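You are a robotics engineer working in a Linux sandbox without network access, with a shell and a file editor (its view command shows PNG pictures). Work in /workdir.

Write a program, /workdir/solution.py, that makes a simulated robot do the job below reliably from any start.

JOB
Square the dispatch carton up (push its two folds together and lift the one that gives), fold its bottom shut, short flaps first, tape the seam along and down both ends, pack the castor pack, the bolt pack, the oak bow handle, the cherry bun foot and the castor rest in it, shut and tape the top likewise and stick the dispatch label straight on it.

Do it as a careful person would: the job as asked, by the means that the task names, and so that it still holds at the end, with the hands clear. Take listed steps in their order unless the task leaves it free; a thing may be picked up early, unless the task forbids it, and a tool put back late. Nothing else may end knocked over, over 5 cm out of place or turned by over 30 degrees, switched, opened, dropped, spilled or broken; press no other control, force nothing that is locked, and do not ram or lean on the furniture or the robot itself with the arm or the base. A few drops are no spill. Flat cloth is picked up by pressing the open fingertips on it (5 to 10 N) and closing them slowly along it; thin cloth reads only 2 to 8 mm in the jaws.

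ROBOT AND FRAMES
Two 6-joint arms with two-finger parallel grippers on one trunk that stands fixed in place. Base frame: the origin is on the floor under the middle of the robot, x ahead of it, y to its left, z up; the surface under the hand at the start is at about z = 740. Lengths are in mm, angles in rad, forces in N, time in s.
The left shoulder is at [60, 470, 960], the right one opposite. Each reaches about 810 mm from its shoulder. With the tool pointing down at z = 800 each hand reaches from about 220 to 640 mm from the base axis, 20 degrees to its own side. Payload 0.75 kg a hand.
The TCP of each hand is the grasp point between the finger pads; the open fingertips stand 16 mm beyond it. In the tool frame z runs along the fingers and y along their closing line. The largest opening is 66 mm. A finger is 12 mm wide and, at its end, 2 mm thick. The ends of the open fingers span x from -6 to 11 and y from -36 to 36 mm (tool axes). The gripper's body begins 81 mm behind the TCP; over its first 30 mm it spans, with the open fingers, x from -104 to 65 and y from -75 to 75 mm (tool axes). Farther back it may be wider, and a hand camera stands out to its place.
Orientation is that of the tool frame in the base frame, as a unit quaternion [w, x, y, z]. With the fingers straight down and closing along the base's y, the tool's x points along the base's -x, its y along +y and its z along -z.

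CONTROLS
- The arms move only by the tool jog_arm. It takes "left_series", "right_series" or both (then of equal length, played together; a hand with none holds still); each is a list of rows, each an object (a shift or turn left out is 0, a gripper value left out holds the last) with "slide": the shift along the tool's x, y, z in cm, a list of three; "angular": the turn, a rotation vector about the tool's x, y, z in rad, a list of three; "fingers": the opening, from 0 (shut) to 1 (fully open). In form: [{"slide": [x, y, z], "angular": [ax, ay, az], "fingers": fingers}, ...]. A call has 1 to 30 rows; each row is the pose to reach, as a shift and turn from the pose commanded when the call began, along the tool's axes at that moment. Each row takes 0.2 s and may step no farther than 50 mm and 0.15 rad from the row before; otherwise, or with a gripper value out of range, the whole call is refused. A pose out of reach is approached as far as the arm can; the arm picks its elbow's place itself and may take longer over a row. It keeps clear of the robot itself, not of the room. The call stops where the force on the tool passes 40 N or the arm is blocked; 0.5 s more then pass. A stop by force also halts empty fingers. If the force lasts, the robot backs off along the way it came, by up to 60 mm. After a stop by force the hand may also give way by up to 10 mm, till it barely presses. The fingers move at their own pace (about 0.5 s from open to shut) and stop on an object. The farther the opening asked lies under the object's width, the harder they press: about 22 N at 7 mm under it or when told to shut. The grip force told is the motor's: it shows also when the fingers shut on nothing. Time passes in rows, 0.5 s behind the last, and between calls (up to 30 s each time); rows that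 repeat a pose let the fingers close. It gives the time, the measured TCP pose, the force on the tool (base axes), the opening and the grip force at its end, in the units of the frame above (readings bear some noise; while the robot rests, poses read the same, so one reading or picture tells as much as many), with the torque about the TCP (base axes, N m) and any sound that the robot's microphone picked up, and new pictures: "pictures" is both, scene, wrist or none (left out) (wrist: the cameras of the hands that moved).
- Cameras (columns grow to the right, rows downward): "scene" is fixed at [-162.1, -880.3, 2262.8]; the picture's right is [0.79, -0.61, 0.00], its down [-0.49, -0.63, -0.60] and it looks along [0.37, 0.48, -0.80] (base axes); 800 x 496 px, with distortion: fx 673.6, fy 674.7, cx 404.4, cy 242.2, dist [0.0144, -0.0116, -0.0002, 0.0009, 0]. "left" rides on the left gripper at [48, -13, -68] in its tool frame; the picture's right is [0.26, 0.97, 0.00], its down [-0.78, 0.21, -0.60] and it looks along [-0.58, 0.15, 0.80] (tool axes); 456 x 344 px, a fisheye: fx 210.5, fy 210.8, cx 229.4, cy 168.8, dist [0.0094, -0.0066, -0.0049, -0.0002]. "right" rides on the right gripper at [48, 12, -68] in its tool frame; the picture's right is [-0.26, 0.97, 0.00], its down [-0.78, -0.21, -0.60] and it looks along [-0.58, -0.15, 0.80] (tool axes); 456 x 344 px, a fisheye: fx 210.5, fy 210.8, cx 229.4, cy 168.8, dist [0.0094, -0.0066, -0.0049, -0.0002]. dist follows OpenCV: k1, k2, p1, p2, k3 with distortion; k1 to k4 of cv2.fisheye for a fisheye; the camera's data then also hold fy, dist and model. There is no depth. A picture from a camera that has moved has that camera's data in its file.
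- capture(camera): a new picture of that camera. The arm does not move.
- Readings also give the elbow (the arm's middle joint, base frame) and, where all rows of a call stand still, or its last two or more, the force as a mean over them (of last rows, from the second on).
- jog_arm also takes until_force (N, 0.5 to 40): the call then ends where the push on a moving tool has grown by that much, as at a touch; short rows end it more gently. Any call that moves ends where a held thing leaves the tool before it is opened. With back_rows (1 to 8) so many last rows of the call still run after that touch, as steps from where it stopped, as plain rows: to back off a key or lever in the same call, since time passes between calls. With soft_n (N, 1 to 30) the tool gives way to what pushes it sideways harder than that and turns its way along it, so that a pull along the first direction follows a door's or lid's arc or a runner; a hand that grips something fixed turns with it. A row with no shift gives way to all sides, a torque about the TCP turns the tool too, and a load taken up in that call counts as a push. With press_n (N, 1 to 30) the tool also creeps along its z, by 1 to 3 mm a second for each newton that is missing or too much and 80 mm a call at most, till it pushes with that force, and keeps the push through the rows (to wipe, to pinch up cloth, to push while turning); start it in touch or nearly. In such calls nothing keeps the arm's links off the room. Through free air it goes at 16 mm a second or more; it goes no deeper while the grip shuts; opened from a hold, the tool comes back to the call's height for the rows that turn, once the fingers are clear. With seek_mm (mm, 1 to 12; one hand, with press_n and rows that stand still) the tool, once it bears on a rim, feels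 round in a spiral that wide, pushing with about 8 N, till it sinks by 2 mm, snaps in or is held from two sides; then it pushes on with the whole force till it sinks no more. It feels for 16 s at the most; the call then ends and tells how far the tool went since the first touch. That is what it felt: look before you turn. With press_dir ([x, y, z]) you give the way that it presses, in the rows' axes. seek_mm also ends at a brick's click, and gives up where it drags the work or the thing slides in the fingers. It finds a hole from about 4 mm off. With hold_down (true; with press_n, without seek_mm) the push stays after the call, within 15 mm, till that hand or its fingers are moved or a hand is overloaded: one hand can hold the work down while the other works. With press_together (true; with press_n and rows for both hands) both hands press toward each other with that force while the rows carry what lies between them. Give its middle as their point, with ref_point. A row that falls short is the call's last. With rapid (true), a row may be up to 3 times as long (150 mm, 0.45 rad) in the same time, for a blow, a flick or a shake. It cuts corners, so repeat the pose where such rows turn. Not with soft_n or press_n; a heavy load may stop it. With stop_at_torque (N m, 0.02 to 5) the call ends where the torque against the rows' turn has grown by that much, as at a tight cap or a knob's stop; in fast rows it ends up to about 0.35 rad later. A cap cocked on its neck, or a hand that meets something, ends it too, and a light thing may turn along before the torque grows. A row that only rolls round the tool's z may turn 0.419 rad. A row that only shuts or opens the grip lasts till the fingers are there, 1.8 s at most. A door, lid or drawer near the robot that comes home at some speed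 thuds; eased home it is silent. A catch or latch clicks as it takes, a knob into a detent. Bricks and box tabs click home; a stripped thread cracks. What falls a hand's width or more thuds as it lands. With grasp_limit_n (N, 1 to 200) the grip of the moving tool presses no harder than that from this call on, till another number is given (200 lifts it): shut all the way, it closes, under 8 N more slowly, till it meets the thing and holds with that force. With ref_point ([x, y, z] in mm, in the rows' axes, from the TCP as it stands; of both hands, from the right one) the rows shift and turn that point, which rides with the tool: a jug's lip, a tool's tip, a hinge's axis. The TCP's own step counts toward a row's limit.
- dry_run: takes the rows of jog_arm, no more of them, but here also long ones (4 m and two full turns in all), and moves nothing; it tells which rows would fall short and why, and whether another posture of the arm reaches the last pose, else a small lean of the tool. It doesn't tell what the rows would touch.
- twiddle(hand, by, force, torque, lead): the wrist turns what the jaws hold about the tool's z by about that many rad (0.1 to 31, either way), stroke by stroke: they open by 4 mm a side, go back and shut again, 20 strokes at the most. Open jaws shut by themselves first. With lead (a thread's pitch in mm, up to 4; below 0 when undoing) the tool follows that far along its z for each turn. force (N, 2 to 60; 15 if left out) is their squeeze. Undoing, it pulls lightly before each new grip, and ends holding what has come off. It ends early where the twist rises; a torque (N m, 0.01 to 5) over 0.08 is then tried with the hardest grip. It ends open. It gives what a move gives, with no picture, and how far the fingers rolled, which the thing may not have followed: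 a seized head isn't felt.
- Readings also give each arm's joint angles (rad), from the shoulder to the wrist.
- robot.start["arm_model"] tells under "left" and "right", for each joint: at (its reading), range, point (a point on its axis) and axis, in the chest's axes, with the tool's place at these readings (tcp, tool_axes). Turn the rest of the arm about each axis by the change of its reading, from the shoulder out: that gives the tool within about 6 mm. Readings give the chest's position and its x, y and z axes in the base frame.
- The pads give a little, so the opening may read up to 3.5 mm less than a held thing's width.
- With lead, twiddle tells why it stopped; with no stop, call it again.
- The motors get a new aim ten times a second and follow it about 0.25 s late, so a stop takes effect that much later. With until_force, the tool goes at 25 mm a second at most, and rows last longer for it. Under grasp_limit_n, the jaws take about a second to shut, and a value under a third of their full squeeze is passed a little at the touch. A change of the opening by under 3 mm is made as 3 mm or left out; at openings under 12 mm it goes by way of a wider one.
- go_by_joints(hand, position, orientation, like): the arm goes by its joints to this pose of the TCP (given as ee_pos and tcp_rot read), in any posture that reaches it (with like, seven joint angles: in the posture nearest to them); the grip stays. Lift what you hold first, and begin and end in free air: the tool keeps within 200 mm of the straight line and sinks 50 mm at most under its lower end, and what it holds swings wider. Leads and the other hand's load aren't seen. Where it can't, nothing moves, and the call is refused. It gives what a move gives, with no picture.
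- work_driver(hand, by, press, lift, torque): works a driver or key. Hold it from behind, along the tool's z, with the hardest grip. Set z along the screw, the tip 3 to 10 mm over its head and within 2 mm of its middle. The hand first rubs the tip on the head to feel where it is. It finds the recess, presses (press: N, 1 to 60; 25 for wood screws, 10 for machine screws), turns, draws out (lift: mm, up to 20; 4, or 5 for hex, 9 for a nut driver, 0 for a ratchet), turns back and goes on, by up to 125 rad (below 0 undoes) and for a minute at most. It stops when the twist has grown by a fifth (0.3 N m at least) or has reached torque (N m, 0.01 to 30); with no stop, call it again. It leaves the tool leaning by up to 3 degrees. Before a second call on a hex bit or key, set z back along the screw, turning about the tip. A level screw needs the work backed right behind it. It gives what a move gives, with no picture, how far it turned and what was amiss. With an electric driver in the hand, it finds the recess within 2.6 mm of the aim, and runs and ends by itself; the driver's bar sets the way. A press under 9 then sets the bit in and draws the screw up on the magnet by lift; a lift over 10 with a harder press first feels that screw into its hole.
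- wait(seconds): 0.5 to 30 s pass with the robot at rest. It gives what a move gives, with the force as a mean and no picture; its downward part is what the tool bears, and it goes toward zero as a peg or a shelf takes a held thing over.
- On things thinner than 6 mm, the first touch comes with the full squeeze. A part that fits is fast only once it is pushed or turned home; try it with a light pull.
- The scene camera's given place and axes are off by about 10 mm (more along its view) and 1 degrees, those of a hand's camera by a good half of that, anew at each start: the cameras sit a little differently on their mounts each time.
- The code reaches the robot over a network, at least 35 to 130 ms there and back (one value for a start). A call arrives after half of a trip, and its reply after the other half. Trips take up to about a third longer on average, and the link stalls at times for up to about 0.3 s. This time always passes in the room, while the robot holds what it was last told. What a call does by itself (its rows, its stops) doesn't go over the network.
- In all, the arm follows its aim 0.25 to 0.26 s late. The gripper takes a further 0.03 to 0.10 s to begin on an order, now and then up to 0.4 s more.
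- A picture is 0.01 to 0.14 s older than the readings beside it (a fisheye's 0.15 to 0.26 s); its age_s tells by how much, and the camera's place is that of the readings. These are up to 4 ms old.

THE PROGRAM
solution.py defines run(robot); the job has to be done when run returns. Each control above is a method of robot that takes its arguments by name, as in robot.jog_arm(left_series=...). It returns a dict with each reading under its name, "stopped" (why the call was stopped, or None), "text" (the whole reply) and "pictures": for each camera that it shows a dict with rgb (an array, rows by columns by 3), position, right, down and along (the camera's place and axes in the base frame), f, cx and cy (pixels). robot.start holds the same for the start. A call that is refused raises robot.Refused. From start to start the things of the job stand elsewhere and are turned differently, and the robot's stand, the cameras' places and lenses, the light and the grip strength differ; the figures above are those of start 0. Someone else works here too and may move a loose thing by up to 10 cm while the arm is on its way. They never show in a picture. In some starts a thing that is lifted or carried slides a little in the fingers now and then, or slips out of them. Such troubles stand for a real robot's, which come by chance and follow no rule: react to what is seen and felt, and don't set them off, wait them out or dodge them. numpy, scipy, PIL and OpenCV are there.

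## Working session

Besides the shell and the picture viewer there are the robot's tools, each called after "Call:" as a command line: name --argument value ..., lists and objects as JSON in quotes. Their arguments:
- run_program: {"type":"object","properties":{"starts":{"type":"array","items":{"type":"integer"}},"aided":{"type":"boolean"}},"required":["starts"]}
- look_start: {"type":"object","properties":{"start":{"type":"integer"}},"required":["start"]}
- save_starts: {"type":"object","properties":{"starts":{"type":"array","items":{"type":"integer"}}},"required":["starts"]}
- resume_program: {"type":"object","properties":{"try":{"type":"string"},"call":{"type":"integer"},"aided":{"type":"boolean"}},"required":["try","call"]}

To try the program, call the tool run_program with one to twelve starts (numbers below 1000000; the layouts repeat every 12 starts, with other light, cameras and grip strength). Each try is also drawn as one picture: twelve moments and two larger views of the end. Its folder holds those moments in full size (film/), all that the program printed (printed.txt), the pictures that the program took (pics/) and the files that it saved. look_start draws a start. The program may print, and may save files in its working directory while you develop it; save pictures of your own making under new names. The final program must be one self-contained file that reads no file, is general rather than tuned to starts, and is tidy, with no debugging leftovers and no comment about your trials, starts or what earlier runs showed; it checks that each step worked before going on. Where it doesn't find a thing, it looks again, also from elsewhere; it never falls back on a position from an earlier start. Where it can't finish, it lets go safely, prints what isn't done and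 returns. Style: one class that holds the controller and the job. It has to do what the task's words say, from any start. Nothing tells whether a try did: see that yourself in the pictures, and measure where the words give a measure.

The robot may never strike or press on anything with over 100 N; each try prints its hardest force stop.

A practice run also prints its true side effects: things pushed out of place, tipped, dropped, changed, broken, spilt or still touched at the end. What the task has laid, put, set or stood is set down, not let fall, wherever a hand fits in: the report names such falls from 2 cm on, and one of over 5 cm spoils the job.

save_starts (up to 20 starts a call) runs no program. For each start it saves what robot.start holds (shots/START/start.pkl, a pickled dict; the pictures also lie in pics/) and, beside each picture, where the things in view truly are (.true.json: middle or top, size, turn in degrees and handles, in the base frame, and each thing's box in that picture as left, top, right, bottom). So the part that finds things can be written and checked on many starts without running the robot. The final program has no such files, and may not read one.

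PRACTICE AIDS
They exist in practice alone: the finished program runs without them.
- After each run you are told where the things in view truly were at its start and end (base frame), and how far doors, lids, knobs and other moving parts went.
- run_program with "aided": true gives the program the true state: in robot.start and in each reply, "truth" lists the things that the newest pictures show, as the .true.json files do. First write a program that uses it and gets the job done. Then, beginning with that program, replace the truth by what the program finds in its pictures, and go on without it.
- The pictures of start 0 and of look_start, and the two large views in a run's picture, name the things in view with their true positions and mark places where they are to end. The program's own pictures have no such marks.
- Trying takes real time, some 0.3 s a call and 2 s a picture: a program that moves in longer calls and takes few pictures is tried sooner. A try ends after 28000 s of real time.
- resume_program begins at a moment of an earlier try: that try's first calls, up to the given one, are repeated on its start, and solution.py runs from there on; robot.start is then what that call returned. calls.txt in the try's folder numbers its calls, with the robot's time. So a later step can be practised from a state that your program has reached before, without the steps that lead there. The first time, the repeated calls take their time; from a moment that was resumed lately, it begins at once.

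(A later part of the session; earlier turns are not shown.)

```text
truly, at the start (base frame, mm): castor pack middle [703.0, 250.0, 757.0], turned 24.0 degrees; dispatch carton inside top [444.0, 72.0, 828.0], turned -92.0 degrees; bolt pack middle [426.0, 306.0, 755.0], turned 176.0 degrees; oak bow handle middle [503.0, 432.0, 755.0], turned -30.0 degrees; cherry bun foot middle [686.0, 160.0, 759.0], turned 110.0 degrees; castor rest middle [582.0, 293.0, 749.0], turned 8.0 degrees; dispatch label middle [739.0, -459.0, 815.0], turned -74.0 degrees; dispatch carton back bottom flap middle [389.0, -96.0, 752.0], turned to 0.0 degrees (shut 90.0, open 0.0); dispatch carton right bottom flap middle [392.0, -132.0, 745.0], turned to -0.0 degrees (shut 90.0, open 0.0); dispatch carton front bottom flap middle [395.0, 74.0, 742.0], turned to 0.0 degrees (shut 90.0, open 0.0); dispatch carton left bottom flap middle [400.0, 108.0, 749.0], turned to 0.0 degrees (shut 90.0, open 0.0); dispatch carton back wall middle [483.0, -99.0, 752.0], turned to 178.0 degrees (shut 90.0, open 0.0); dispatch carton right wall middle [482.0, -134.0, 745.0], turned to 2.0 degrees (shut 90.0, open 0.0); dispatch carton left wall middle [489.0, 106.0, 749.0], turned to 2.0 degrees (shut 90.0, open 0.0); dispatch carton left top flap middle [579.0, 103.0, 749.0], turned to 0.0 degrees (shut 90.0, open 0.0); dispatch carton back top flap middle [577.0, -102.0, 752.0], turned to 0.0 degrees (shut 90.0, open 0.0)
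truly, at the end (base frame, mm): dispatch carton middle [482.0, -28.0, 792.0], turned -46.0 degrees; dispatch label middle [392.0, -123.0, 845.0], turned 45.0 degrees; dispatch carton left top flap middle [367.0, -33.0, 839.0], turned to 90.0 degrees (shut 90.0, open 0.0); dispatch carton back top flap middle [392.0, -122.0, 843.0], turned to 90.2 degrees (shut 90.0, open 0.0); dispatch carton front top flap middle [452.0, -58.0, 843.0], turned to 90.2 degrees (shut 90.0, open 0.0); dispatch carton right top flap middle [476.0, -147.0, 839.0], turned to 90.0 degrees (shut 90.0, open 0.0); dispatch carton back wall middle [361.0, -152.0, 792.0], turned to 91.3 degrees (shut 90.0, open 0.0); dispatch carton left wall middle [336.0, -3.0, 792.0], turned to 88.7 degrees (shut 90.0, open 0.0); dispatch carton right wall middle [507.0, -177.0, 792.0], turned to 88.7 degrees (shut 90.0, open 0.0); red tape gun middle [666.0, -290.0, 769.0], turned -2.0 degrees
truly, parts that move: dispatch carton back bottom flap turns from 90 (shut) to 0 (open) degrees: 0 at the start, -0.7 to 90.3 on the way, 90 at the end; dispatch carton right bottom flap turns from 90 (shut) to 0 (open) degrees: -0 at the start, -0 to 147.6 on the way, 89.7 at the end; dispatch carton front bottom flap turns from 90 (shut) to 0 (open) degrees: 0 at the start, -0.4 to 90.3 on the way, 90 at the end; dispatch carton left bottom flap turns from 90 (shut) to 0 (open) degrees: 0 at the start, 0 to 147.8 on the way, 89.7 at the end; dispatch carton back wall turns from 90 (shut) to 0 (open) degrees: 178 at the start, 45 to 178 on the way, 91.3 at the end; dispatch carton right wall turns from 90 (shut) to 0 (open) degrees: 2 at the start, 2 to 135 on the way, 88.7 at the end; dispatch carton left wall turns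 from 90 (shut) to 0 (open) degrees: 2 at the start, 2 to 135 on the way, 88.7 at the end; dispatch carton left top flap turns from 90 (shut) to 0 (open) degrees: 0 at the start, -0.1 to 147.1 on the way, 90 at the end
The carton is packed, taped and labelled.

start 94: the program ran to its end; ended at 765 s after 390 calls; force stops 0; side effects: none; picture: runs/108_start94/film.png
truly, at the start (base frame, mm): castor pack middle [640.0, 226.0, 757.0], turned 125.0 degrees; dispatch carton inside top [395.0, 40.0, 828.0], turned -90.0 degrees; bolt pack middle [482.0, 369.0, 755.0], turned -172.0 degrees; oak bow handle middle [429.0, 223.0, 755.0], turned -171.0 degrees; cherry bun foot middle [325.0, 225.0, 759.0], turned -90.0 degrees; castor rest middle [356.0, 353.0, 749.0], turned -173.0 degrees; dispatch label middle [525.0, -490.0, 815.0], turned -90.0 degrees; dispatch carton back bottom flap middle [346.0, -130.0, 752.0], turned to 0.0 degrees (shut 90.0, open 0.0); dispatch carton front bottom flap middle [346.0, 40.0, 742.0], turned to 0.0 degrees (shut 90.0, open 0.0); dispatch carton left bottom flap middle [350.0, 75.0, 749.0], turned to 0.0 degrees (shut 90.0, open 0.0); dispatch carton right bottom flap middle [350.0, -165.0, 745.0], turned to -0.0 degrees (shut 90.0, open 0.0); dispatch carton back wall middle [440.0, -130.0, 752.0], turned to 178.0 degrees (shut 90.0, open 0.0); dispatch carton left wall middle [440.0, 75.0, 749.0], turned to 2.0 degrees (shut 90.0, open 0.0); dispatch carton right wall middle [440.0, -165.0, 745.0], turned to 2.0 degrees (shut 90.0, open 0.0); dispatch carton back top flap middle [534.0, -130.0, 752.0], turned to 0.0 degrees (shut 90.0, open 0.0); dispatch carton front top flap middle [534.0,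 40.0, 742.0], turned to 0.0 degrees (shut 90.0, open 0.0)
truly, at the end (base frame, mm): dispatch label middle [387.0, -94.0, 845.0], turned 45.0 degrees; dispatch carton back top flap middle [387.0, -92.0, 843.0], turned to 90.2 degrees (shut 90.0, open 0.0); dispatch carton left top flap middle [362.0, -8.0, 839.0], turned to 89.9 degrees (shut 90.0, open 0.0); dispatch carton front top flap middle [452.0, -33.0, 843.0], turned to 90.2 degrees (shut 90.0, open 0.0); dispatch carton right top flap middle [476.0, -117.0, 839.0], turned to 89.9 degrees (shut 90.0, open 0.0); dispatch carton back wall middle [357.0, -123.0, 792.0], turned to 88.5 degrees (shut 90.0, open 0.0); dispatch carton left wall middle [332.0, 23.0, 792.0], turned to 91.5 degrees (shut 90.0, open 0.0); dispatch carton right wall middle [506.0, -148.0, 792.0], turned to 91.5 degrees (shut 90.0, open 0.0); red tape gun middle [453.0, -354.0, 769.0], turned -5.0 degrees; label feeder middle [551.0, -490.0, 777.0], turned -90.0 degrees; leaflet middle [799.0, -50.0, 873.0], turned -90.0 degrees
truly, parts that move: dispatch carton back bottom flap turns from 90 (shut) to 0 (open) degrees: 0 at the start, -1.5 to 90.3 on the way, 90 at the end; dispatch carton front bottom flap turns from 90 (shut) to 0 (open) degrees: 0 at the start, -1.4 to 90.3 on the way, 90 at the end; dispatch carton left bottom flap turns from 90 (shut) to 0 (open) degrees: 0 at the start, 0 to 147.8 on the way, 89.7 at the end; dispatch carton right bottom flap turns from 90 (shut) to 0 (open) degrees: -0 at the start, -0 to 147.1 on the way, 89.7 at the end; dispatch carton back wall turns from 90 (shut) to 0 (open) degrees: 178 at the start, 45 to 178 on the way, 88.5 at the end; dispatch carton left wall turns from 90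 (shut) to 0 (open) degrees: 2 at the start, 2 to 135 on the way, 91.5 at the end; dispatch carton right wall turns from 90 (shut) to 0 (open) degrees: 2 at the start, 2 to 135 on the way, 91.5 at the end; dispatch carton back top flap turns from 90 (shut) to 0 (open) degrees: 0 at the start, -1.5 to 90.3 on the way, 90.2 at the end
The carton is packed, taped and labelled.

start 95: the program ran to its end; ended at 798 s after 417 calls; force stops 0; side effects: none; picture: runs/108_start95/film.png
truly, at the start (base frame, mm): castor pack middle [683.0, 342.0, 757.0], turned -152.0 degrees; dispatch carton inside top [430.0, 19.0, 828.0], turned -102.0 degrees; bolt pack middle [466.0, 283.0, 755.0], turned -44.0 degrees; oak bow handle middle [673.0, 146.0, 755.0], turned -48.0 degrees; cherry bun foot middle [538.0, 418.0, 759.0], turned 165.0 degrees; castor rest middle [366.0, 281.0, 749.0], turned -48.0 degrees; dispatch label middle [444.0, -547.0, 815.0], turned -63.0 degrees; dispatch carton left bottom flap middle [393.0, 62.0, 749.0], turned to 0.0 degrees (shut 90.0, open 0.0); dispatch carton back bottom flap middle [347.0, -137.0, 752.0], turned to 0.0 degrees (shut 90.0, open 0.0); dispatch carton front bottom flap middle [382.0, 29.0, 742.0], turned to 0.0 degrees (shut 90.0, open 0.0); dispatch carton left wall middle [481.0, 44.0, 749.0], turned to 2.0 degrees (shut 90.0, open 0.0); dispatch carton right bottom flap middle [344.0, -173.0, 745.0], turned to -0.0 degrees (shut 90.0, open 0.0); dispatch carton back wall middle [439.0, -157.0, 752.0], turned to 178.0 degrees (shut 90.0, open 0.0); dispatch carton right wall middle [432.0, -191.0, 745.0], turned to 2.0 degrees (shut 90.0, open 0.0); dispatch carton left top flap middle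 [569.0, 26.0, 749.0], turned to 0.0 degrees (shut 90.0, open 0.0); dispatch carton front top flap middle [566.0, -10.0, 742.0], turned to 0.0 degrees (shut 90.0, open 0.0)
truly, at the end (base frame, mm): dispatch carton middle [500.0, -13.0, 792.0], turned -40.0 degrees; dispatch label middle [413.0, -113.0, 846.0], turned 50.0 degrees; dispatch carton back top flap middle [412.0, -110.0, 843.0], turned to 90.2 degrees (shut 90.0, open 0.0); dispatch carton left top flap middle [381.0, -28.0, 839.0], turned to 90.0 degrees (shut 90.0, open 0.0); dispatch carton front top flap middle [472.0, -46.0, 843.0], turned to 90.2 degrees (shut 90.0, open 0.0); dispatch carton right top flap middle [503.0, -128.0, 839.0], turned to 90.0 degrees (shut 90.0, open 0.0); dispatch carton back wall middle [385.0, -143.0, 792.0], turned to 88.5 degrees (shut 90.0, open 0.0); dispatch carton left wall middle [349.0, 0.0, 792.0], turned to 91.5 degrees (shut 90.0, open 0.0); dispatch carton right wall middle [535.0, -157.0, 792.0], turned to 91.5 degrees (shut 90.0, open 0.0); red tape gun middle [553.0, -331.0, 769.0], turned -9.0 degrees
truly, parts that move: dispatch carton left bottom flap turns from 90 (shut) to 0 (open) degrees: 0 at the start, 0 to 147.3 on the way, 89.7 at the end; dispatch carton back bottom flap turns from 90 (shut) to 0 (open) degrees: 0 at the start, -1.5 to 90.3 on the way, 90 at the end; dispatch carton front bottom flap turns from 90 (shut) to 0 (open) degrees: 0 at the start, -1.4 to 90.3 on the way, 90 at the end; dispatch carton left wall turns from 90 (shut) to 0 (open) degrees: 2 at the start, 2 to 135 on the way, 91.5 at the end; dispatch carton right bottom flap turns from 90 (shut) to 0 (open) degrees: -0 at the start, -0 to 147.2 on the way, 89.7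 at the end; dispatch carton back wall turns from 90 (shut) to 0 (open) degrees: 178 at the start, 45 to 178 on the way, 88.5 at the end; dispatch carton right wall turns from 90 (shut) to 0 (open) degrees: 2 at the start, 2 to 135 on the way, 91.5 at the end; dispatch carton left top flap turns from 90 (shut) to 0 (open) degrees: 0 at the start, 0 to 134.2 on the way, 90 at the end
Setback at 458 s: a move ended early: stopped in row 8 (left hand): the held thing left the tool; the commanded pose is now the measured one.
Setback at 768 s: the left hand cannot reach [ 435. -135.  874.].
Setback at 779 s: the left hand cannot reach [ 435. -136.  874.].
Setback at 787 s: the left hand cannot reach [ 435. -136.  874.].
Not done: stopped because the left hand cannot reach [ 435. -136.  874.]; still to do: label it.
```

```bash
cd /workdir && cat dev/p7.py && cat dev/p8.py
```

```text
    # ------------------------------------------------------------ the label

    def find_label(self):
        spot = self.find_thing("label", label_solids, WHITE, ((540, -500), (660, -460), (420, -530), (560, -390)))
        eye = vec(min(spot[0] - 70, 620), spot[1], 1010)
        cams = self.peek(vec(*spot[:2], LABEL_HEIGHT), {"right": eye}, 18)
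        closer, share = self.locate(cams, label_solids, spot, WHITE, 30, 0)
        self.P('   near', closer, share)
        return closer if share > 0.65 else spot

    @staticmethod
    def peeling(spot, roll):
        """The way to pinch the end of the label that sticks out of its feeder, and to peel it off."""
        ahead, R = Rz(spot[2]) @ X, leaning(spot[2], np.interp(spot[0], (430, 450), (51, 62)), roll)
        tip = vec(*spot[:2], LABEL_HEIGHT) - (LABEL[0] / 2 - PINCH) * ahead
        return [at_tip(tip + along * ahead + up * Z, R, opening) for along, up, opening in (
            (-32, 70, 36), (-25, 7, 36), (0, 4, 36), (4, 16, 0), (50, 85, 0), (50, 150, 0))]

    def laying(self, roll, aside=0, skew=0):
        """The way to lay the label down from its free end on, and to draw the fingers off it."""
        R = Ry(32) @ Rz(-skew) @ Ry(-32) @ leaning(0, 58, roll)
        return [self.finger((along, LABEL_ACROSS - aside, self.rim + up), R, opening)
                for along, up, opening in ((-12, 100, 0), (-12, 68, 0), (-25, 51, 0), (-35, 32, 0),
                                           (-41, 11, 0), (-43, 11, 9), (-85, 16, 9), (-100, 70, 9))]

    def measure_label(self):
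        """By how far the label over the carton hangs aside and askew in the right hand's fingers."""
        def model(x):
            return [block(*LABEL, 0.5) @ (S @ Ry(43) @ Rz(x[2])).T + vec(*x[:2], middle[2])]

        S, cams = Rz(self.box[2]), [self.sight("left")]
        middle = self.tip("right") + S @ vec(30, 0, -27)
        x = search(cams, model, np.r_[middle[:2], 0], WHITE, 24, range(-24, 25, 4))
        x, share = fit(cams, model, x, WHITE, vec(10, 10, 10), (12, 6, 3), 4)
        self.P('   hangs', S[:2, :2].T @ (x[:2] - middle[:2]), '%.1f q%.2f' % (x[2], share))
        if share < 0.3:
            self.forget_load("right")
            raise Trouble("the label is not in the fingers")
        return (x[:2] - middle[:2]) @ S[:2, 1] - (LABEL[0] / 2 - PINCH) * sind(x[2]), x[2]

    def take_label(self):
        h, spot = "right", self.find_label()
        roll = max((90, -90), key=lambda roll: min(
            self.posture(h, way)[0] for way in (self.peeling(spot, roll), self.laying(roll))))
        ways = self.peeling(spot, roll)
        self.swing({h: ways})
        self.move({h: ways[1:2]}, step=20)
        self.make_up(h, (1, 1, 1))
        self.move({h: ways[2:3]}, step=10)
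        self.grip({h: 0}, 4); LB(self, 'shut')
        self.move({h: ways[3:]}, step=10)
        self.trim[h] = np.zeros(6)
        self.carried[h], self.label_roll = grid([-38, 38], [-30, 30], [TIP + 80]), roll

    def dab(self, along, up=0, push=0, opening=0):
        return self.finger((along, LABEL_ACROSS, self.rim + 5 + up), leaning(180, 36), opening, (0, 0, -push))

    def dabs(self, spots, opening):
        return [self.dab(along, *way, opening) for along in spots for way in ((12, 0), (0, 0), (0, 8), (0, 0), (12, 0))]

    def lay_label(self):
        """The left hand presses the free end down and holds it while the right one lets go."""
        dab = self.dab
        self.swing({"right": self.laying(self.label_roll), "left": [dab(100, 105, 0, FULL_OPEN), dab(30), dab(-45)]},
                   hold=1)
        self.make_up("right", (1, 1, 1)); LB(self, 'over')
        ways = self.laying(self.label_roll, *self.measure_label())
        self.move({"right": ways[1:5]}, step=10); LB(self, 'lay')
        self.move({"left": [dab(40, 25)]}, step=20)
        self.make_up("left")
        self.move({"left": self.dabs((45, 25), 0) + [dab(5, 15), dab(5), dab(5, 0, 8)]}, step=12); LB(self, 'pressed')
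        self.label_laid = True
        self.forget_load("right")
        self.grip({"right": 9})
        self.move({"right": ways[5:]}, step=10); LB(self, 'off')
        self.move({"left": [dab(5), dab(5, 30)]}, step=12)

    def rub_label(self):
        ways = self.dabs((-15, -32, -48), 0) + self.dabs((-48, -24, 0, 24, 48), 54) + [self.dab(60, 90, 0, 54)]
        self.swing({"left": [self.dab(5, 30), self.dab(-48), self.dab(48)]})
        self.move({"left": ways}, step=12); LB(self, 'wiped')
        self.trim = {h: np.zeros(6) for h in HANDS}

    def label_skew(self):
        """By how many degrees the label on the carton lies askew."""
        def model(x):
            return lying([block(*LABEL, 0.5)], x, TABLE + self.rim + BOARD)

        self.find_box()
        place = self.finger((0, LABEL_ACROSS, self.rim), DOWN)[0] - TIP * Z
        cams = self.peek(place, {"left": place + vec(-20, 60, 210)})
        x = search(cams, model, np.r_[place[:2], self.box[2]], WHITE, 60, range(-40, 41, 8))
        x, share = fit(cams, model, x, WHITE, vec(20, 20, 10), (8, 4, 3), 5)
        self.P('   label', self.on_box(np.r_[x[:2], 0]), x[2] - self.box[2], share)
        if share < 0.5:
            self.label_laid = False
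            raise Trouble("the label is not on the carton")
        return abs(x[2] - self.box[2])

    # ------------------------------------------------------------ the job

    def shut(self):
        """Fold the upper end of the standing carton shut, short flaps first."""
        self.insist(self.fold_short_flaps)
        self.insist(self.fold_long_flaps)

    def lay_tape(self):
        self.return_gun()
        self.bring_to(BENCH)
        self.take_gun()
        self.find_box()
        if not self.is_at(BENCH, 40):
            raise Trouble("the carton has moved")
        self.tape()

    def return_gun(self):
        if not self.gun_rest:
            return
        if self.width("right") < HANDLE / 2 or not self.holds("right"):
            self.forget_load("right")
            self.take_gun()
        self.put_gun_back()

    def seal(self):
        """Tape the upper end, and go over it again where that has left gaps."""
        for _ in range(3):
            self.insist(self.lay_tape, tries=4)
            self.insist(self.return_gun)
            if not self.insist(self.bare_spots):
                return
            self.P('  !! bare')
        self.flaws.append(f"the tape on the {('bottom', 'top')[self.upper]} has gaps")

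    def close_bottom(self):
        self.turn_to(180)
        self.shut()

    def turn_over(self):
        self.bring_to(MIDDLE)
        self.turn_to(0)

    def put_label_on(self):
        if not self.holds("right"):
            self.bring_to(DESK)
        if not self.label_laid:
            if not self.holds("right"):
                self.take_label()
            self.find_box()
            self.lay_label()
        self.rub_label()
        return self.label_skew()

    def label(self):
        if self.insist(self.put_label_on) > 8:
            self.flaws.append("the label lies askew")

    def let_go(self):
        """Put down what the hands hold, as well as can be, and take them clear."""
        self.draw_back()
        try:
            if self.gun_rest and self.width("right") > HANDLE / 2:
                self.put_gun_back()
            if self.holds("left"):
                sole, R = self.carried["left"].mean(0), leaning(0, 12)
                ways = [(vec(400, 330, TABLE + up) - R @ sole, R) for up in (150, 0)]
                self.swing({"left": ways})
                self.move({"left": ways[1:]}, step=10)
            self.grip({h: FULL_OPEN for h in HANDS})
        except Trouble:
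            pass
        self.draw_back()

    def run(self):
        steps = (("square the carton up", self.square_up), ("fold its bottom shut", self.close_bottom),
                 ("tape the bottom", self.seal), ("stand it upright", self.turn_over), ("pack it", self.pack),
                 ("fold its top shut", self.shut), ("tape the top", self.seal), ("label it", self.label))
        for k, (_, step) in enumerate(steps):
            try:
                step()
            except Trouble as trouble:
                self.let_go()
                self.flaws.append(f"stopped because {trouble}; still to do: {', '.join(s for s, _ in steps[k:])}")
                break
        print(f"Not done: {'; '.join(self.flaws)}." if self.flaws else "The carton is packed, taped and labelled.")
```

```bash
cd /workdir && python3 dev/proof.py /tmp/pa.png runs/108_start8[4-7] && python3 dev/proof.py /tmp/pb.png runs/108_start8[8-9] runs/108_start9[0-1] && python3 dev/proof.py /tmp/pc.png runs/108_start9[2-5]; ls runs | tail -15
```

```text
105_start78
106_start78
107_start78
108_start84
108_start85
108_start86
108_start87
108_start88
108_start89
108_start90
108_start91
108_start92
108_start93
108_start94
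108_start95
```

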